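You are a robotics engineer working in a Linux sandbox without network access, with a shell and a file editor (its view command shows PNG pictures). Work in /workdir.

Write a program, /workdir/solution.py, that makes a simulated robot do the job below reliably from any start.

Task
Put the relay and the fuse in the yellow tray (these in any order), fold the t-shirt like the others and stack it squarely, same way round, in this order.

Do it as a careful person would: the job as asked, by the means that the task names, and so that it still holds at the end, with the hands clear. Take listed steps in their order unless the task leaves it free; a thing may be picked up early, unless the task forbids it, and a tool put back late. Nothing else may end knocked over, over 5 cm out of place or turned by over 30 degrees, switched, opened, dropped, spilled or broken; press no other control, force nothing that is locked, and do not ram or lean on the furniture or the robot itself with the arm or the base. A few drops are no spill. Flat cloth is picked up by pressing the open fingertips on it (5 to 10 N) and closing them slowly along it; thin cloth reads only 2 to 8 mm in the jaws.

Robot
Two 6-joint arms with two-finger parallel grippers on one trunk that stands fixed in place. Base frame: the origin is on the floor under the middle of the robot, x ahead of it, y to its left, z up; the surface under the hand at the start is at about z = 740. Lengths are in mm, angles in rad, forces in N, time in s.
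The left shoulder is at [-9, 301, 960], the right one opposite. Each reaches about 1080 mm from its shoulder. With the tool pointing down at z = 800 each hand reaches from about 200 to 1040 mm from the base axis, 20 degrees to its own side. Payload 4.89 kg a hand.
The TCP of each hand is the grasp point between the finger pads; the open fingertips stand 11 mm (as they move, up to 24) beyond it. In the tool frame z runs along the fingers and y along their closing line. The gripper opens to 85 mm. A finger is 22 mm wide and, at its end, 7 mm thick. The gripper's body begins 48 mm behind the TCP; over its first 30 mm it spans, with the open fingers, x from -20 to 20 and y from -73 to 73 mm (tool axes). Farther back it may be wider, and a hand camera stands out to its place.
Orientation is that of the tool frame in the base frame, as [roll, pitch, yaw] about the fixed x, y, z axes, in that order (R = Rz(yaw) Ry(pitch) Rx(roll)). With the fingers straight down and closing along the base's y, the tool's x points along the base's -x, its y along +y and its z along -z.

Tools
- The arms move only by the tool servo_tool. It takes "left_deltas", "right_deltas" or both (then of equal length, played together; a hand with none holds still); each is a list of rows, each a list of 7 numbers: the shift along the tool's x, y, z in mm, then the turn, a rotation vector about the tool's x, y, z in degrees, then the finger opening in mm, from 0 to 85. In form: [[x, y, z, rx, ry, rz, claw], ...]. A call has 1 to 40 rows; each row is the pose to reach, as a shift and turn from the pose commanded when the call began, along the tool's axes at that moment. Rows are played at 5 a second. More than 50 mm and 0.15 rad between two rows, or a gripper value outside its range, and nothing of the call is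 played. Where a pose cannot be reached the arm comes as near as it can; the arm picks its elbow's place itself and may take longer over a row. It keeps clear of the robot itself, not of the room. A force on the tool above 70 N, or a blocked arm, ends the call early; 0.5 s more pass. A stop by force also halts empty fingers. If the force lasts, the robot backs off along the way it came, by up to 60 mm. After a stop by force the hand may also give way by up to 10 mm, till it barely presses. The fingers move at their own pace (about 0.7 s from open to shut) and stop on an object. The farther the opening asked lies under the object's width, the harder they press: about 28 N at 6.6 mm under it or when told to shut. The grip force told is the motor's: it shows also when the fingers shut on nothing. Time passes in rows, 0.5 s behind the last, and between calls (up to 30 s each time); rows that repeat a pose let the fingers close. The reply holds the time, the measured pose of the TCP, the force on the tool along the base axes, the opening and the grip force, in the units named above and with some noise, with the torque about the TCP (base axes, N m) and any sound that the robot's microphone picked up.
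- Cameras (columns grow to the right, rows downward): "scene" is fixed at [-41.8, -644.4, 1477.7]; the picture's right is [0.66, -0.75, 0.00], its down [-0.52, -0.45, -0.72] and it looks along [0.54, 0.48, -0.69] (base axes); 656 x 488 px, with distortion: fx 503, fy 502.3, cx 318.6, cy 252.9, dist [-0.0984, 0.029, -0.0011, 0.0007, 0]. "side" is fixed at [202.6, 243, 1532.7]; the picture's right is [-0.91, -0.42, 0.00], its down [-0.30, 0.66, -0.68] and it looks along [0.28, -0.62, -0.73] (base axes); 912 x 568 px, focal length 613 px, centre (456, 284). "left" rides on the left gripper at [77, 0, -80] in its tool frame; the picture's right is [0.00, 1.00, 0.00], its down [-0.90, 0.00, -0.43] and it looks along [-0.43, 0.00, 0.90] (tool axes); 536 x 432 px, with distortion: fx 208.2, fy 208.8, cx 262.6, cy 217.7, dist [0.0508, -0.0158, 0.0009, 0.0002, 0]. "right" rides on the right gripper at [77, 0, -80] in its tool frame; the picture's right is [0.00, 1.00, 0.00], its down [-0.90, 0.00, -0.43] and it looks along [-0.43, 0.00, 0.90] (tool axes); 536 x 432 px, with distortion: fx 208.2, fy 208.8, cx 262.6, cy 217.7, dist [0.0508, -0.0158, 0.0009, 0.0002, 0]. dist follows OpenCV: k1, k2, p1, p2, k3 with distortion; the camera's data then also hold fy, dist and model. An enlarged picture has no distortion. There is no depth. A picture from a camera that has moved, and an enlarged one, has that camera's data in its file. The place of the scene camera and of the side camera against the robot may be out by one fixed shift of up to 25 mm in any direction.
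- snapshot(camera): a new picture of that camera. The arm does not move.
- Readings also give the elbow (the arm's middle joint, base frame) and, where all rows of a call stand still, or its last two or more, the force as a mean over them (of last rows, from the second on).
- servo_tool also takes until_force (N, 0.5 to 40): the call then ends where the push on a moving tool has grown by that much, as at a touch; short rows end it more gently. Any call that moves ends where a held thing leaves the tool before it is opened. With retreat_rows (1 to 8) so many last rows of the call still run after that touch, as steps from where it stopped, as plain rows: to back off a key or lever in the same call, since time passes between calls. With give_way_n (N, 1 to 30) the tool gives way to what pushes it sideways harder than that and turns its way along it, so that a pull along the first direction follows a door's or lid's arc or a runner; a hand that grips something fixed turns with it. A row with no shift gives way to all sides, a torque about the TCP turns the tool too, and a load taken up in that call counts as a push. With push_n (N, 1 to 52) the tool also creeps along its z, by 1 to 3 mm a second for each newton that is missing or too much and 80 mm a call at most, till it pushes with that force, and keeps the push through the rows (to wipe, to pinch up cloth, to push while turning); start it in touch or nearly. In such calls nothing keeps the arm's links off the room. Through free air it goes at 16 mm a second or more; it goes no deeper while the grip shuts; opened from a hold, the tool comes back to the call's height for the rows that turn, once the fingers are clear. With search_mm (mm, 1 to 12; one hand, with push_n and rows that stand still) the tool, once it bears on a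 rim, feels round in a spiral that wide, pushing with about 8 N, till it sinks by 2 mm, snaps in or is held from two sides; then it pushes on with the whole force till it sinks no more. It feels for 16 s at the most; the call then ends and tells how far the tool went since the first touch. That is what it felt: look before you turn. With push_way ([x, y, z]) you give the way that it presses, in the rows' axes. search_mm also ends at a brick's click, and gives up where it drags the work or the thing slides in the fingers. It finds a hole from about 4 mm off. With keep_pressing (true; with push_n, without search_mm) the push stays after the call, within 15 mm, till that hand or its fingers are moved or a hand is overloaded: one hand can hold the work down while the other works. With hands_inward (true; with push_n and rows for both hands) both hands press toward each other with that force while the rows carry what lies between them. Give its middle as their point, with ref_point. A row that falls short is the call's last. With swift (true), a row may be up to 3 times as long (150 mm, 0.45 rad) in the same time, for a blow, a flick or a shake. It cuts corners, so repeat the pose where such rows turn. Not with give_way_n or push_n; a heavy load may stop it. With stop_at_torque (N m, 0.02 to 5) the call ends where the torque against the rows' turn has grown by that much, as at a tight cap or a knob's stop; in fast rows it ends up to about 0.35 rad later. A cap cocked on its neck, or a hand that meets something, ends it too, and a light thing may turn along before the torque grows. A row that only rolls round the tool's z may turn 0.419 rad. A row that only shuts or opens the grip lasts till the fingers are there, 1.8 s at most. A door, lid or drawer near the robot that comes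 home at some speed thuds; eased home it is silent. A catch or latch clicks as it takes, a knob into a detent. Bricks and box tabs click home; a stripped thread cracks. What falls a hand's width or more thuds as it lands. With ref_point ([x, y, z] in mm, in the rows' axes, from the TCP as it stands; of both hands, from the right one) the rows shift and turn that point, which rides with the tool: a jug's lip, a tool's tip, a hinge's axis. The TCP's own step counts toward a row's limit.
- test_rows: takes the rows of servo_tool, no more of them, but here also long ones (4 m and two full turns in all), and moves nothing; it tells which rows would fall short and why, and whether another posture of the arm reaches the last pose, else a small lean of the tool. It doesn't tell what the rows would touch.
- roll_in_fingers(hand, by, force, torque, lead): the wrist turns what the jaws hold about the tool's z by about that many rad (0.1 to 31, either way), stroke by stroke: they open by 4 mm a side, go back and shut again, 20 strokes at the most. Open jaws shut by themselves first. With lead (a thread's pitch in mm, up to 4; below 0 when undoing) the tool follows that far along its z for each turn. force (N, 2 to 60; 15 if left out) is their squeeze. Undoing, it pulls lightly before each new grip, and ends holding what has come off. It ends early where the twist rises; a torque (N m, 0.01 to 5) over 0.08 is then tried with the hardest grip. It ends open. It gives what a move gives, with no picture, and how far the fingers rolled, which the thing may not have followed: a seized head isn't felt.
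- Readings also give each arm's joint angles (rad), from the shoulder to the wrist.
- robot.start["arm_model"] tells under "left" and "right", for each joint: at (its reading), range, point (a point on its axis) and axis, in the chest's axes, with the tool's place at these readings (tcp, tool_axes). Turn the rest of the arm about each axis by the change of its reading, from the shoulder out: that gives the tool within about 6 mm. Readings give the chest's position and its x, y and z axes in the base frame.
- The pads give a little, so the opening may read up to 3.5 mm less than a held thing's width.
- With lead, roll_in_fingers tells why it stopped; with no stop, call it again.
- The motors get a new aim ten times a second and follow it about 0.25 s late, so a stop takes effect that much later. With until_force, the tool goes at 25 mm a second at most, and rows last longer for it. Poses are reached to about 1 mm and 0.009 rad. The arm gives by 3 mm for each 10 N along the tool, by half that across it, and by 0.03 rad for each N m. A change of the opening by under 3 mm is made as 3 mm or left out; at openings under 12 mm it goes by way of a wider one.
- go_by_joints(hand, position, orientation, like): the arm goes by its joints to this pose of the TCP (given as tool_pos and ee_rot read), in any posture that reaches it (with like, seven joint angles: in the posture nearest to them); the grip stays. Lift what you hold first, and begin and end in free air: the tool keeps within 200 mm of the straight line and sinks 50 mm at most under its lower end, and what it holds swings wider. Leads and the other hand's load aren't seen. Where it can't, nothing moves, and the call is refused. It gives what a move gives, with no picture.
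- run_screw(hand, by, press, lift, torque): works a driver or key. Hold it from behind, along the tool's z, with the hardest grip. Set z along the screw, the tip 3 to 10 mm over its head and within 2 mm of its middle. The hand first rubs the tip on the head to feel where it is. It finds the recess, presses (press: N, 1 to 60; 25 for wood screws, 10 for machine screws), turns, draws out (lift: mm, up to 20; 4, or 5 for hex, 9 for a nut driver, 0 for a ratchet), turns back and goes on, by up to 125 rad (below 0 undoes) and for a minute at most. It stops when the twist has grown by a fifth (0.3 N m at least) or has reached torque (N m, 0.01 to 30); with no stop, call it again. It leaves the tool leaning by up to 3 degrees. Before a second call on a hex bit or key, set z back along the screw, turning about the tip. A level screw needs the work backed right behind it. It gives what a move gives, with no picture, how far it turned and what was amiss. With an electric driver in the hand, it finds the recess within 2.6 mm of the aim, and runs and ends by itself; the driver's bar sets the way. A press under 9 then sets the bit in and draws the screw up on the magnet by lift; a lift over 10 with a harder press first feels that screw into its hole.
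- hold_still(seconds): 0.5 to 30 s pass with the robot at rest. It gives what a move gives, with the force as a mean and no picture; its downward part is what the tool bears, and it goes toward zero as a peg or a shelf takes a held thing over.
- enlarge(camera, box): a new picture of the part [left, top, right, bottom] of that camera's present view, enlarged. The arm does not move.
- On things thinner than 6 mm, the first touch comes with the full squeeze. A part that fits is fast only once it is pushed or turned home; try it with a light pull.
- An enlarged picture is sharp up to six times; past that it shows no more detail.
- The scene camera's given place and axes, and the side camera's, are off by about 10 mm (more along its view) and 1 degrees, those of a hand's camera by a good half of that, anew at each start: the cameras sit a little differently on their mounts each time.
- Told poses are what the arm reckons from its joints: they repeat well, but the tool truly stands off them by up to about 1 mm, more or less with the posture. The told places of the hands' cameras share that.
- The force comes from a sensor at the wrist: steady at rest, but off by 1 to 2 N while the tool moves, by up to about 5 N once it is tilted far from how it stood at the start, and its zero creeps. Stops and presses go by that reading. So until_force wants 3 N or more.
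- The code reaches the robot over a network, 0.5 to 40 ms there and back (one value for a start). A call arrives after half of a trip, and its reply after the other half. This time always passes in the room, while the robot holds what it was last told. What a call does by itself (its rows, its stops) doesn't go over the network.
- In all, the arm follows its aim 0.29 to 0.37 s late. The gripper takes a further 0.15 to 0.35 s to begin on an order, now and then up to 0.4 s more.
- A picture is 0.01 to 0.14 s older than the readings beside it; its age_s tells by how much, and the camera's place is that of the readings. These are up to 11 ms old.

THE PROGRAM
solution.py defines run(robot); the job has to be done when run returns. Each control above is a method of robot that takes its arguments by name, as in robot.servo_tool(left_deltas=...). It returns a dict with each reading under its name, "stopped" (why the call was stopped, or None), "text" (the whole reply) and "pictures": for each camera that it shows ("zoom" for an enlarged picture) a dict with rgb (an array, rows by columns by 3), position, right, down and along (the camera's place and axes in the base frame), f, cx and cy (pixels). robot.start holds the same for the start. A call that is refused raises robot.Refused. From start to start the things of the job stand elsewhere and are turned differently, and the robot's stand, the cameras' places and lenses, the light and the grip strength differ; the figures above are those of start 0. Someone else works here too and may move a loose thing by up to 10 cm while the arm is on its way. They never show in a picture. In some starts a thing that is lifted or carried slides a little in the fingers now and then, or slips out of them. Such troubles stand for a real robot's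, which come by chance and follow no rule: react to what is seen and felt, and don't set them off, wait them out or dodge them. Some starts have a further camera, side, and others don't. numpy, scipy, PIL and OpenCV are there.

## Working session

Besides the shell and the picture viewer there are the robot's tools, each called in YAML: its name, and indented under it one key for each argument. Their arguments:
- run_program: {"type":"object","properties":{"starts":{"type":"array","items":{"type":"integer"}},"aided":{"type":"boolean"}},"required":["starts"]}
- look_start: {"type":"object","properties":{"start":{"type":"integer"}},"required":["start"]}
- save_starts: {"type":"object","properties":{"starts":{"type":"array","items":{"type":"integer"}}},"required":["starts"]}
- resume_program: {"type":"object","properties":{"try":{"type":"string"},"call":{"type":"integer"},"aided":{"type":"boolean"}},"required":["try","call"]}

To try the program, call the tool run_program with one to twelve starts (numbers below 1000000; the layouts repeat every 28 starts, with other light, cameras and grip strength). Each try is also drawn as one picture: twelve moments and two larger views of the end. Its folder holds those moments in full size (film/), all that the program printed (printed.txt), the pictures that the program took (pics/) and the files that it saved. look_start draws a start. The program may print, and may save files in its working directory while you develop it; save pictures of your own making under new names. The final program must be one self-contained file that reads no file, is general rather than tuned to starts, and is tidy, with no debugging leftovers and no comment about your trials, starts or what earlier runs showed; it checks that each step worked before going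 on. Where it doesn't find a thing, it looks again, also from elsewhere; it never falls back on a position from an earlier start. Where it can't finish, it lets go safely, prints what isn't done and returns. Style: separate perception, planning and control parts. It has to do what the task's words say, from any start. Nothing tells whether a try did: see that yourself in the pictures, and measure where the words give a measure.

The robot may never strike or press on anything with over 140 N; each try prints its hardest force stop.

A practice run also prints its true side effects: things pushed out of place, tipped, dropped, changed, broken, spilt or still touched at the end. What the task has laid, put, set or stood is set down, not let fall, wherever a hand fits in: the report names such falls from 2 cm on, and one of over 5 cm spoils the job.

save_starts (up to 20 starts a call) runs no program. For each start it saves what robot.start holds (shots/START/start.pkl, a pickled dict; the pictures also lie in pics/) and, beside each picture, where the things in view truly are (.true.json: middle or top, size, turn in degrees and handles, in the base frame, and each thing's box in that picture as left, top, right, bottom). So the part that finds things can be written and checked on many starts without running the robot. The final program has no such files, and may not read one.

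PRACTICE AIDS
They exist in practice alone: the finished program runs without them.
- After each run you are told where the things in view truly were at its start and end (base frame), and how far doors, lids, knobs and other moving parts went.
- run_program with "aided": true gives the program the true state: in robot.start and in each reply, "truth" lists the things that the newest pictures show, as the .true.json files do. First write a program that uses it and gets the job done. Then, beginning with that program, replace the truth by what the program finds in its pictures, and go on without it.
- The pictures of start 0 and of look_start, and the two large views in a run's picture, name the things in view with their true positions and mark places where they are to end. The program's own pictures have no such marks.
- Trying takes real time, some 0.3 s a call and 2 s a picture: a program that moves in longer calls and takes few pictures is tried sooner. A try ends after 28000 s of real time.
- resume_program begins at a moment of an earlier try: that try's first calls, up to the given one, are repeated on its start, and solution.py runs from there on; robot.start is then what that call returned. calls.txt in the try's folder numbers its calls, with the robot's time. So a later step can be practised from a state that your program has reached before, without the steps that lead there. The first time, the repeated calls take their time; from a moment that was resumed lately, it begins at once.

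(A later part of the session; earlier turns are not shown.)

View /workdir/view/a.jpg

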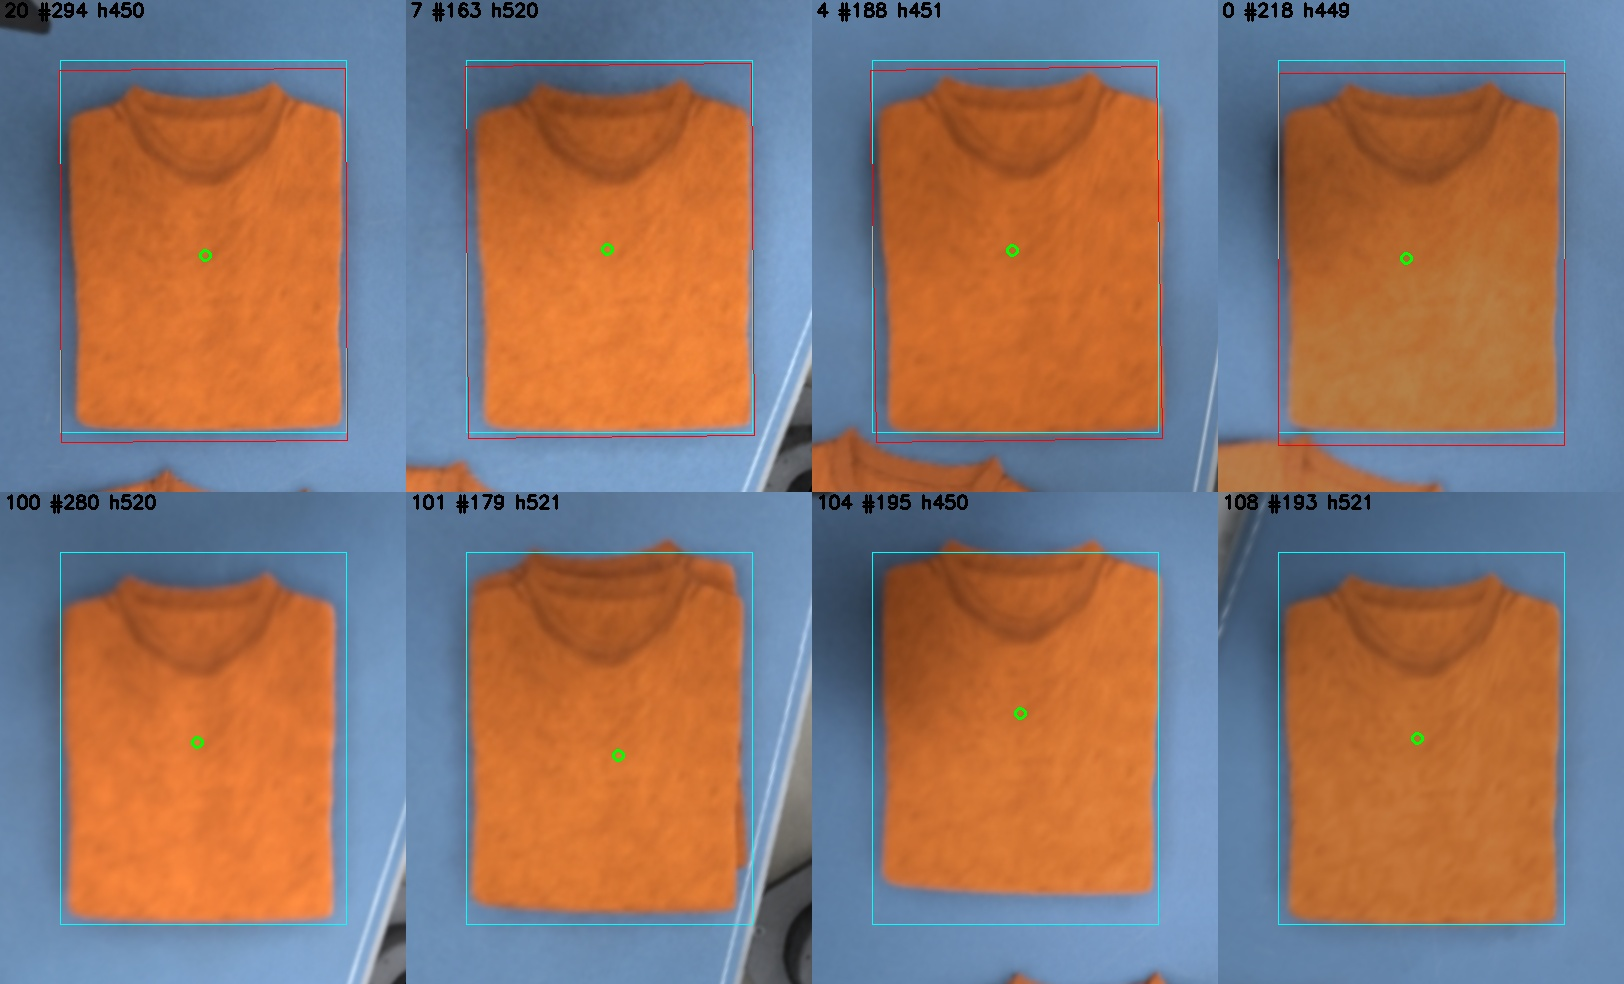

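```bash
cd /workdir && wc -l src/*.py && cat src/g_shirt.py
```

```text
    65 src/a_head.py
   184 src/b2_cloth.py
   281 src/b_see.py
   166 src/c_kin.py
   208 src/d2_plan.py
   168 src/d_plan.py
   111 src/e_ctl.py
   364 src/f_job.py
   452 src/g_shirt.py
    30 src/h_run.py
   179 src/x5.py
   201 src/x6.py
    34 src/y1.py
     2 src/z0.py
   102 src/z1.py
    35 src/z2.py
     1 src/z_lanes.py
  2583 total


class Handling:
    """The moves that cloth takes: pinching, hanging, laying, carrying and letting go."""

    def __init__(self, bench):
        self.bench, self.hands, self.arms = bench, bench.hands, bench.arms

    @property
    def lane(self):
        return Lane(self.arms, self.bench.near - 15, self.hands.wall, self.bench.tray, self.bench.pile, self.bench.floor)

    def holds(self, hand):
        return self.hands.pose[hand][GAP] < 5 and self.hands.gap(hand) > 1.0

    def to(self, hand, xy, z, yaw=None, lean=(0.0, 0.0)):
        """A hand's pose at another place, turned no more than its wrist needs."""
        now, heading = self.hands.pose[hand], self.arms[hand].heading(vec(*xy))
        return pose(xy, z, np.clip(now[YAW] if yaw is None else yaw, heading - 135, heading + 135), now[GAP], lean)

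    def press(self, spots, thickness):
        """Sets open fingertips on cloth of about that thickness, with some 7 N."""
        hands, rise = self.hands, max(0.0, thickness - 4)
        self.bench.travel({h: [shifted(p, rise + 105), shifted(p, rise + 32)] for h, p in spots.items()}, 880)
        zero = {h: hands.force(h)[2] for h in spots}
        hands.run({h: [shifted(p, rise + dz) for dz in (15, 3, 0)] for h, p in spots.items()})
        for _ in range(8):
            load = {h: hands.force(h)[2] - zero[h] for h in spots}
            steps = {h: -5.0 if f < 1.5 else 0.3 * (f - 8) for h, f in load.items()
                     if f > 18 or (f < 4.2 and hands.pose[h][2] > spots[h][2] - 3.5)}
            if not steps:
                return
            hands.run({h: [shifted(hands.pose[h], max(dz, spots[h][2] - 4 - hands.pose[h][2]))] for h, dz in steps.items()})

    def shut(self, towards, slowly=False):
        """Closes fingers along the cloth; the finger on the given side of each hand stays where it is."""
        rows = {}
        for hand, toward in towards.items():
            p = self.hands.pose[hand]
            axis = way(p[YAW] + 90)
            drift = axis * np.sign(axis @ toward + 1e-6) * p[GAP] / 2 * (not slowly)
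            rows[hand] = [shifted(p, fingertip(p[GAP] * (1 - k)) - fingertip(p[GAP]), p[GAP] * (1 - k), p[:2] + k * drift)
                          for k in np.linspace(0, 1, 5 if slowly else 7)[1:]]
            rows[hand] += [shifted(rows[hand][-1], 0.2 * k) for k in (1, 2, 3)]
        self.hands.run(rows)

    def pinch(self, spots, towards, thickness=4.0):
        """Pinches cloth up from the table; a hand that comes up empty tries once more, farther in."""
        if any(p is None for p in spots.values()):
            raise Trouble('the cloth is out of reach')
        self.press(spots, thickness)
        self.shut(towards)
        empty = [h for h in spots if not self.holds(h)]
        if empty:
            self.hands.move({h: [shifted(self.hands.pose[h], 35), shifted(spots[h], 40)] for h in empty}, speed=200)
            self.press({h: shifted(spots[h], xy=spots[h][:2] + 10 * unit(towards[h])) for h in empty}, thickness)
            self.shut({h: towards[h] for h in empty}, slowly=True)
        if not all(self.holds(h) for h in spots):
            raise Trouble('the fingers caught no cloth')

    def pinch_pair(self, held, inward, thickness=4.0):
        """Pinches two spots at once; the cloth between them and inward of them stays as it lies. Returns the hands' poses."""
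        if held is None:
            raise Trouble('the cloth is out of reach')
        self.pinch(held, {h: 0.6 * unit(held[OTHER[h]][:2] - p[:2]) + inward for h, p in held.items()}, thickness)
        return {h: self.hands.pose[h].copy() for h in held}

    def tauten(self, goals):
        """Draws the hands apart toward goals till the cloth between them is taut."""
        hands = self.hands
        count = 2 + int(max(norm((goals[h] - hands.pose[h])[:6] * (1, 1, 1, 2, 2, 2)) for h in HANDS) / 4.5)
        hands.play({h: np.linspace(hands.pose[h], goals[h], count)[1:] for h in HANDS}, until_force=4)

    def lay(self, held, plan, speed, slack=0.0):
        """Takes the line between the hands up a planned course, draws out so much slack, lays it down and lets go."""
        hands, (start, length) = self.hands, bar_of(held)
        up, down = plan(start, length)
        legs = carried(self.arms, held, up + down, hands.wall)
        if hands.room(legs) < -12:
            raise Trouble('the arms have no room to lay the shirt down')
        hands.move({h: w[:len(up)] for h, w in legs.items()}, speed=420)

        def widened(by, bias):
            course = [bar._replace(middle=bar.middle + bias * by * way(bar.angle)) for bar in up + down]
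            return {h: w[len(up) - 1:] for h, w in carried(self.arms, held, course, hands.wall, by).items()}

        bias = next((b for b in (0.0, -0.5, 0.5) if slack and hands.room(widened(slack, b)) > -5), None)
        if bias is None:
            hands.wait(0.5)
            legs = {h: w[len(up) - 1:] for h, w in legs.items()}
        else:
            self.tauten({h: w[0] for h, w in widened(slack, bias).items()})
            legs = widened(bar_of({h: hands.pose[h] for h in held})[1] - length, bias)
        note('hung2 %s %.0f %.0f' % (bias, length, bar_of({h: hands.pose[h] for h in held})[1]), 'scene', 'side')
        if not all(self.holds(h) for h in HANDS):
            raise Trouble('the shirt slipped from the fingers')
        try:
            hands.move({h: w[1:] for h, w in legs.items()}, speed=speed)
        except Trouble:
            if max(norm(hands.pose[h][:3] - w[-1][:3]) for h, w in legs.items()) > 45:
                raise
        note('laid', 'scene')
        self.let_go(28)

    def let_go(self, gap):
        """Opens the fingers and draws them back as far as the arms can."""
        rows = {}
        for hand, p in self.hands.pose.items():
            back = -tip_offset(p[LEAN])[:2] / TIP
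            away = [shifted(p, dz, gap, p[:2] + back * min(dz, 45)) for dz in (15, 45, 85)]
            rows[hand] = np.vstack([shifted(p, 0.2 * k, gap) for k in (1, 2, 3)] + [self.arms[hand].leaned(np.array(away))])
        self.hands.play(rows)

    def lay_end(self, hand, low):
        """Hangs the shirt from a hand and draws its lowest end out on the mat, toward the other hand."""
        other, (tip, end) = OTHER[hand], self.lane.trail(hand)
        now, course = self.hands.pose, unit(end - tip)
        watch = camera_pose(self.arms[other], vec(max(420, tip[0] - 50), tip[1] - SIDE[hand] * 350), 1230, 75.0 * SIDE[hand], 20)
        out = now[hand][:2] - self.arms[hand].base[:2]
        first = self.to(hand, now[hand][:2] + unit(out) * max(0, 440 - norm(out)), max(1000, now[hand][2]))
        legs = {hand: [first, self.to(hand, tip, HANG)],
                other: [shifted(now[other], max(0, 950 - now[other][2]), 85), watch]}
        together = self.hands.room(legs) > 10
        self.hands.move(*[legs] if together else [{other: legs[other]}, {hand: legs[hand]}], speed=600)
        note('hung', 'side')
        self.hands.move(({hand: [self.to(hand, tip + 40 * course, low + 290), self.to(hand, end, low, lean=-25 * course)]}, 350))
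        return course

    def take_end(self, hand, course):
        """Pinches the end that trails on the mat from the other hand. Returns about how much cloth is between the hands."""
        hands, holder = self.hands, OTHER[hand]
        for _ in range(4):
            if not self.holds(holder):
                raise Trouble('the shirt slipped from the fingers')
            plumb, grasp = hands.pose[holder][:2], None
            with suppress(Trouble):
                sheet = Sheet([hands.look(hand)], self.bench.mat, self.bench.pile)
                out = sheet.points - plumb
                spot, inward = sheet.tip(np.where(out @ course < 0, norm(out, axis=1), 0))
                note('end', 'scene', sheet=sheet, marks=[spot])
                grasp = self.lane.pinch(hand, spot, angle_of(inward) + 90, 50)
            if grasp is not None and norm(spot - plumb) > 170 and hands.room({hand: [shifted(grasp, 100), grasp]}) > -5:
                self.pinch({hand: grasp}, {hand: inward})
                return norm(spot - plumb) + hands.pose[holder][2] - grasp[2]
            hands.move({holder: [shifted(hands.pose[holder], -65, xy=plumb + 60 * course)]}, speed=250)
        raise Trouble('no end of the shirt lies free')

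    def hand_over(self, giver, length):
        """One hand lifts its end of so much cloth while the other lowers its own and lets go."""
        now = self.hands.pose
        middle, rise = (now['left'][:2] + now['right'][:2]) / 2, np.sqrt(np.clip(length - 50, 305, 470) ** 2 - 300 ** 2)
        with suppress(Trouble):
            self.hands.move({h: [self.to(h, middle + (0, SIDE[h] * 150), 870 + rise * (h != giver))] for h in HANDS}, speed=450)
        self.hands.run({giver: [shifted(now[giver], 2.5 * k, 85) for k in range(1, 5)]})

    def drape(self, ys, start, end, length, speed=380.0):
        """Lays what hangs from both hands down toward the robot and lets go; what is too long goes into a pleat."""
        course, slack = [(start - 18, length - 12)], length - (start - end)
        if slack > 50:
            course += [(end + 45, slack + 45), (end + 45 + slack / 2, slack / 2 + 50), (end + 30, 48)]
        else:
            course += [((start + end) / 2, 0.5 * length + 12), (end + 55, 60)]
        self.hands.move({h: [self.to(h, (x, y), TABLE + 24 + z) for x, z in course[:-1]]
                         + [self.to(h, (x, y), self.lane.floor(vec(end, y)) + 24 + z) for x, z in (course[-1], (end, 11))]
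                         for h, y in ys.items()}, speed=speed)
        note('draped', 'scene')
        self.let_go(40)

    def spread(self, length):
        """Stretches so much cloth between the hands and lays the shirt down."""
        hands, lane = self.hands, self.lane
        y = lane.middle(385, 360)
        ends = {h: y + SIDE[h] * 325 for h in HANDS}
        start = min(lane.near + 600, lane.depth(y - 300, y + 330), lane.reach({h: y + SIDE[h] * 270 for h in HANDS}, 1255, 75)[1])
        shoulders = lane.reach({h: y + SIDE[h] * 150 for h in HANDS}, 765, 26)[1]
        end = max(lane.reach(ends, 780, 28)[0], min(lane.near + 70, start - 490, shoulders - 420))
        yaws = {h: np.clip(hands.pose[h][YAW], *sorted((-95 * SIDE[h], 10 * SIDE[h]))) for h in HANDS}
        half = np.clip(length / 2 - 75, 160, 280)
        hands.move({h: [self.to(h, (start, y + SIDE[h] * half), 1255, yaws[h])] for h in HANDS}, speed=500)
        self.tauten({h: shifted(hands.pose[h], xy=(start, ends[h])) for h in HANDS})
        if not all(self.holds(h) for h in HANDS):
            raise Trouble('the shirt slipped from the fingers')
        note('stretched', 'side')
        self.drape({h: hands.pose[h][1] for h in HANDS}, start, end, 440)

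    def set_down(self):
        """Lays whatever the hands hold on the mat and opens them."""
        hands, lane = self.hands, self.lane
        holders = sorted((h for h in HANDS if self.holds(h)), key=lambda h: -hands.pose[h][2])
        keeper = holders[0] if holders and hands.pose[holders[0]][2] > TABLE + 110 else None
        free = [h for h in HANDS if h != keeper and hands.pose[h][GAP] < 30]
        if free:
            with suppress(Trouble):
                hands.grip(free, 50)
        if keeper:
            start, end = (vec(lane.near + 230, lane.middle(330, 300) + SIDE[keeper] * y) for y in (-190, 190))
            with suppress(Trouble):
                self.bench.travel({keeper: [self.to(keeper, start, max(1250, hands.pose[keeper][2]))]})
            for xy in (end, hands.pose[keeper][:2]):
                with suppress(Trouble):
                    hands.move({keeper: [self.to(keeper, xy, lane.floor(xy) + 70)]}, speed=350)
                    break
            with suppress(Trouble):
                hands.grip([keeper], 50)


class Shirt(Handling):
    """Unfolds the shirt, folds it like those on the pile and stacks it."""
    HEAP, OPEN, FOLD, TIME = 95000.0, 185000.0, 357.0, 1200.0

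    def __init__(self, bench, pile):
        super().__init__(bench)
        self.pile, self.views, self.on_pile = pile, [], False

    def time_left(self):
        return self.TIME - self.hands.reading['clock']

    def look(self):
        lane = self.lane
        y = (lane.left + lane.right) / 2
        apart = 170 + 0.5 * max(0, abs(y) - 250)
        self.bench.travel({h: [lookout(self.arms[h], vec(lane.near + 360, y + SIDE[h] * apart), 620)] for h in HANDS}, 880)
        self.views = [self.hands.look(h) for h in HANDS]
        return Sheet(self.views, self.bench.mat, self.bench.pile)

    def room_beside(self, sheet):
        """How much room each spot of the table has to the things on it, the shirt among them."""
        bench, cloth = self.bench, ndimage.distance_transform_edt(~sheet.mask).astype('f4') * sheet.step
        return lambda xy: np.minimum(bench.room(xy), np.where(bench.mat.outside(xy) < 20, sheet.read(cloth, xy), 99))

    def take_heap(self, sheet):
        """Takes a heap by its top, or by a tip if it is low. Returns the hand that holds it."""
        hands = self.hands
        top = Sheet(self.views, self.bench.mat, self.bench.pile, TABLE + 70).points.mean(0)
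        hand = 'left' if norm(top - self.arms['left'].base[:2]) < 1035 and top[1] > -0.9 * top[0] else 'right'
        for z in (TABLE + 100, TABLE + 62):
            p = pose(top, z, self.arms[hand].heading(top), 60)
            self.bench.travel({hand: [shifted(p, 110)]}, 880, [({hand: [p]}, 200)])
            hands.grip([hand], 0)
            if self.holds(hand):
                return hand
        return self.take_tip(sheet, norm(sheet.points - sheet.points.mean(0), axis=1))

    def within_grasp(self, hand, points):
        bench = self.bench
        return (bench.pile.outside(points) > 70) & (bench.room(points) > 28) \
            & (points[..., 0] > bench.near + 5) & (abs(norm(points - self.arms[hand].base[:2], axis=-1) - 675) < 365)

    def take_tip(self, sheet, measure, prefer='right'):
        """Pinches the tip at which a measure is greatest, with the preferred hand if it can. Returns the hand."""
        scores = {h: np.where(self.within_grasp(h, sheet.points), measure + 70 * (h == prefer), -np.inf) for h in HANDS}
        for hand in sorted(HANDS, key=lambda h: -scores[h].max()):
            spot, inward = sheet.tip(scores[hand])
            grasp = self.lane.pinch(hand, spot, angle_of(inward) + 90, 50)
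            if grasp is not None and scores[hand].max() > -np.inf:
                note('tip %s' % hand, sheet=sheet, marks=[spot])
                self.pinch({hand: grasp}, {hand: inward})
                return hand
        raise Trouble('no tip of the shirt is in reach')

    def shake_out(self, holder, passes):
        """Takes the lowest point of the hanging shirt so often, once more if it hangs short, and spreads it between the last two."""
        for left in range(passes - 1, -2, -1):
            length = self.take_end(OTHER[holder], self.lay_end(holder, 1100 if left > 0 else 1180))
            if left < 0 or (left == 0 and length > 660):
                return self.spread(length)
            self.hand_over(holder, length)
            holder = OTHER[holder]

    def shake_anew(self, sheet):
        """Spreads the shirt from a sleeve in the right hand or a hem corner in the left: its collar comes to the right."""
        out = norm(sheet.points - sheet.points.mean(0), axis=1)
        if sheet.area < self.HEAP:
            return self.shake_out(self.take_tip(sheet, out), 1) if out.max() > 200 else self.shake_out(self.take_heap(sheet), 2)
        (fit, frame), (square, corner), points = find_collar(sheet), find_hem_corner(sheet), sheet.points
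        note('anew %.2f %.0f corner %.2f %s' % (fit, frame.angle, square, corner))
        if fit > 0.49:
            hand = self.take_tip(sheet, 0.12 * points[:, 0] - norm(abs(frame.local(points)) - (100, 322), axis=1))
        elif square > 0.66 and self.within_grasp('left', corner):
            hand = self.take_tip(sheet, -norm(points - corner, axis=1), 'left')
        else:
            hand = self.take_tip(sheet, points @ way(48 if square > 0.66 else -22 * np.sign(frame.angle)))
        return self.shake_out(hand, 1)

    def chest_view(self, frame):
        hand = min(HANDS, key=lambda h: norm(self.hands.pose[h][:2] - frame.centre))
        box = Patch(frame.point(175, 0), frame.angle, 430, 330).corners()
        return self.hands.look_closely(hand, self.views[HANDS.index(hand)], box, TABLE + 5)

    def lay_flat(self, sheet, frame, face_up, laid):
        """Hangs the shirt by its far side and lays it on its back. Returns where its collar should be, or None."""
        lane, inward = self.lane, way(frame.angle + 90)
        points = far_side(sheet, frame, laid)
        note('side %s' % (points and round(norm(points[1] - points[0]))), sheet=sheet, marks=points or [], frame=frame)
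        for slope in (68, 50, 0) if points else ():
            plan = partial(lane.side_course, sense=1 if face_up else -1, slope=slope)
            _, room, held = lane.hold(points, frame.angle + 90, 44, TABLE, plan)
            note('slope %s room %.0f' % (slope, room))
            if room > (0 if slope else -12):
                held = self.pinch_pair(held, inward)
                start, length = bar_of(held)
                self.lay(held, plan, 360, 70)
                end = plan(start, length)[1][-1]
                shoulder = end.middle - length / 2 * way(end.angle)
                return Patch(shoulder + ((-170, -90) if face_up else (150, -70)), 90.0, 0, 0)
        return None

    def lies_flat(self, sheet, frame, view, slack):
        """Whether the shirt lies smooth and along the lane, at full length and width; the slack is 0 to 1."""
        try:
            long = lengths(sheet, frame, (150, 0, -120))
            near, far = np.array([widths(sheet, frame, a) for a in (370, 540)]).T
        except Trouble:
            return False
        shown = min(HALF_WIDTH, frame.centre[0] - self.bench.near)
        note('flat? %.1f %s %s %s crease %.3f' % (slack, long, near, far, creased(view, frame, TABLE + 5, 0.035)))
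        return abs(frame.angle - 90) < 20 and abs(long - LENGTH).max() < 35 + 25 * slack \
            and abs(near - shown).max() < 40 + 20 * slack and -275 < far.min() and far.max() < 42 * slack - 190 \
            and creased(view, frame, TABLE + 5, 0.035) < 0.045 + 0.06 * slack

    def unfold(self, sheet):
        """Spreads the shirt on its back, its collar to the right. Returns its picture and its collar's frame."""
        laid, away, expected, drawn_out = 0, 0, None, False
        while self.time_left() > 100:
            if expected and sheet.area > self.OPEN:
                fit, frame = refit_collar(sheet, expected, 80)
            else:
                laid, away, (fit, frame) = 0, 0, find_collar(sheet)
            note('collar %.2f %.0f %s' % (fit, sheet.area, frame), sheet=sheet, frame=frame)
            expected = face_up = None
            if fit > (0.44 if laid else 0.49) and frame.angle > 0 and sheet.area > self.HEAP:
                view = self.chest_view(frame)
                face_up = neckline_strength(view, frame, TABLE + 4) > (0.016 if laid else 0.028)
                note('face %s %.4f' % (face_up, neckline_strength(view, frame, TABLE + 4)), face=frame)
                slack = np.clip(0.5 * (laid - 1) + max(0, 450 - self.time_left()) / 200, 0, 1)
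                if laid and face_up and drawn_out and fit > 0.49 and self.lies_flat(sheet, frame, view, slack):
                    return sheet, frame
            elif not laid and sheet.area > self.OPEN - 10000:
                fit, frame = find_far_side(sheet)
                note('flank %.2f %.0f' % (fit, frame.angle))
                face_up = True if fit > 0.42 and frame.angle < 82 else None
            if face_up is not None and away < 3 and laid < 4:
                expected = self.lay_flat(sheet, frame, face_up, laid > 0)
                laid, away, drawn_out = laid + 1, away + face_up, face_up
            if not expected:
                self.shake_anew(sheet)
            sheet = self.look()
        raise Trouble('the shirt does not come open')

    def sight_tucked(self, guess):
        """The tucked shirt from above: its picture, its collar's frame, its lengths from near to far, and whether it is pleated."""
        box = Patch(guess.point(180, 20), guess.angle, 460, 600)
        view, _ = self.bench.overlook(box.corners(), TABLE + 8)
        sheet = Sheet([view], self.bench.mat, self.bench.pile, TABLE + 8)
        fit, frame = refit_collar(sheet, guess, 60)
        long = lengths(sheet, frame, (138, 0, -120))
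        note('tucked %.2f %s %s crease %.3f' % (fit, frame, long, creased(view, frame, TABLE + 8, 0.035)), sheet=sheet, frame=frame)
        if abs(long - self.FOLD - 10).max() > 30:
            raise Trouble('the hem is not tucked under squarely')
        return sheet, frame, long, creased(view, frame, TABLE + 8, 0.035) > 0.035

    def tuck_hem(self, sheet, frame):
        """Folds the lower part of the flat shirt under the upper one. Returns where the collar should then be."""
        lane = self.lane
        near, far = widths(sheet, frame, self.FOLD) + (-22, 20)
        near = min(near, frame.point(self.FOLD, 0)[0] - self.bench.near - 22)
        options = []
        for inset, short in ((0, 0), (35, 0), (35, 60), (70, 0), (70, 60)):
            points = [frame.point(self.FOLD, near), frame.point(self.FOLD, far + inset)]
            plan = partial(lane.tuck_course, short=short)
            score, room, held = lane.hold(points, frame.angle, 44, TABLE, plan)
            options.append((score - inset / 2 - short / 3, room, held, plan))
            if score > 20:
                break
        _, room, held, plan = max(options, key=lambda o: o[0])
        note('tuck %.0f %s %s' % (room, plan.keywords, held), sheet=sheet, frame=frame, marks=[p[:2] for p in (held or {}).values()])
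        if room < -12:
            raise Cramped('the arms have no room to tuck the hem under')
        held = self.pinch_pair(held, -way(frame.angle))
        start, length = bar_of(held)
        self.lay(held, plan, 260, 50)
        a, b = frame.local(start.middle)
        return Patch(plan(start, length)[1][-1].middle + (b, -a), 90.0, 0, 0)

    def stack(self, frame, long, pleated):
        """Hangs the tucked shirt from its near side fold, hem and all, and lays it on the pile."""
        lane, hem = self.lane, 2 * long[0] - LENGTH

        def plan(start, _):
            return lane.stack_course(start, np.mean(long) / 2 - frame.local(start.middle)[0])

        for span in (195, 222, 245):
            points = [frame.point(min(max(hem + 52, 108) + 28 * pleated, long[0] - 23 - span), 140), frame.point(long[0] - 23, 140)]
            _, room, held = lane.hold(points, frame.angle + 90, 44, TABLE, plan)
            note('stack %.0f %s' % (room, held))
            if room > 0:
                break
        if room < -12:
            raise Cramped('the arms have no room to lay the shirt on the pile')
        held = self.pinch_pair(held, -way(frame.angle + 90), 8)
        self.on_pile, self.pile.level = True, PILE_TOP + 10
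        self.lay(held, plan, 240)

    def inspect(self):
        """Checks that the shirt covers the pile, smooth and with its collar on top, and that nothing sticks out."""
        pile, level = self.bench.pile, PILE_TOP + 14
        view, hand = self.bench.overlook(pile._replace(length=450, width=370).corners(), level, ['right'])
        close = self.hands.look_closely(hand, view, pile._replace(length=470, width=390).corners(), level)
        sheet = Sheet([view], self.bench.mat._replace(length=1100, width=1500), None, level - 4)
        frame = Patch(pile.point(PACKET[0] / 2 - 6, 0), pile.angle + 180, 0, 0)
        note('stacked %s bulge %.0f neck %.3f crease %.3f' % (overhangs(sheet, pile), bulge(sheet, pile), neckline_strength(close, frame, level), creased(close, frame, level, 0.11)), 'scene', 'side', sheet=sheet, box=pile, level=PILE_TOP + 10, pile=True)
        if overhangs(sheet, pile).max() > 23 or bulge(sheet, pile) > 14:
            raise Trouble('cloth sticks out of the stack')
        if neckline_strength(close, frame, level) < 0.032 or creased(close, frame, level, 0.11) > 0.022:
            raise Trouble('the shirt does not lie smooth with its collar on top')

    def take_back(self):
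        """Lifts the shirt off the pile and lays it on the mat."""
        pile = self.bench.pile
        try:
            sheet = self.look()
            hand = self.take_tip(sheet, pile.outside(sheet.points))
        except Trouble:
            hand = 'right'
            self.pinch({hand: self.lane.pinch(hand, pile.point(70, -60), pile.angle + 90, 60, PILE_TOP)}, {hand: way(pile.angle + 90)}, 16)
        self.hands.move({hand: [self.to(hand, self.hands.pose[hand][:2], 1300)]}, speed=350)
        self.on_pile, self.pile.level = False, PILE_TOP
        self.set_down()

    def attempt(self):
        if self.on_pile:
            self.take_back()
        sheet = self.look()
        if self.pile.clear_lane(self.lane.left - 770, self.room_beside(sheet)):
            sheet = self.look()
        sheet, frame = self.sight_tucked(self.tuck_hem(*self.unfold(sheet)))[:2]
        self.pile.slide(self.lane.stack_strain, self.room_beside(sheet))
        self.stack(*self.sight_tucked(frame)[1:])
        self.inspect()

    def fold_and_stack(self):
        cramped = 0
        while cramped < 3 and self.time_left() > (280 if self.on_pile else 130):
            try:
                return self.attempt()
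            except SETBACKS as trouble:
                print('The shirt needs another try: %s.' % trouble)
                note('TROUBLE %s' % trouble, 'scene', trace=True)
                cramped += isinstance(trouble, Cramped)
                self.set_down()
                self.hands.wait(2.0)
        raise Trouble('the arms have no room for it here' if cramped == 3 else 'it does not come to lie neatly')
```

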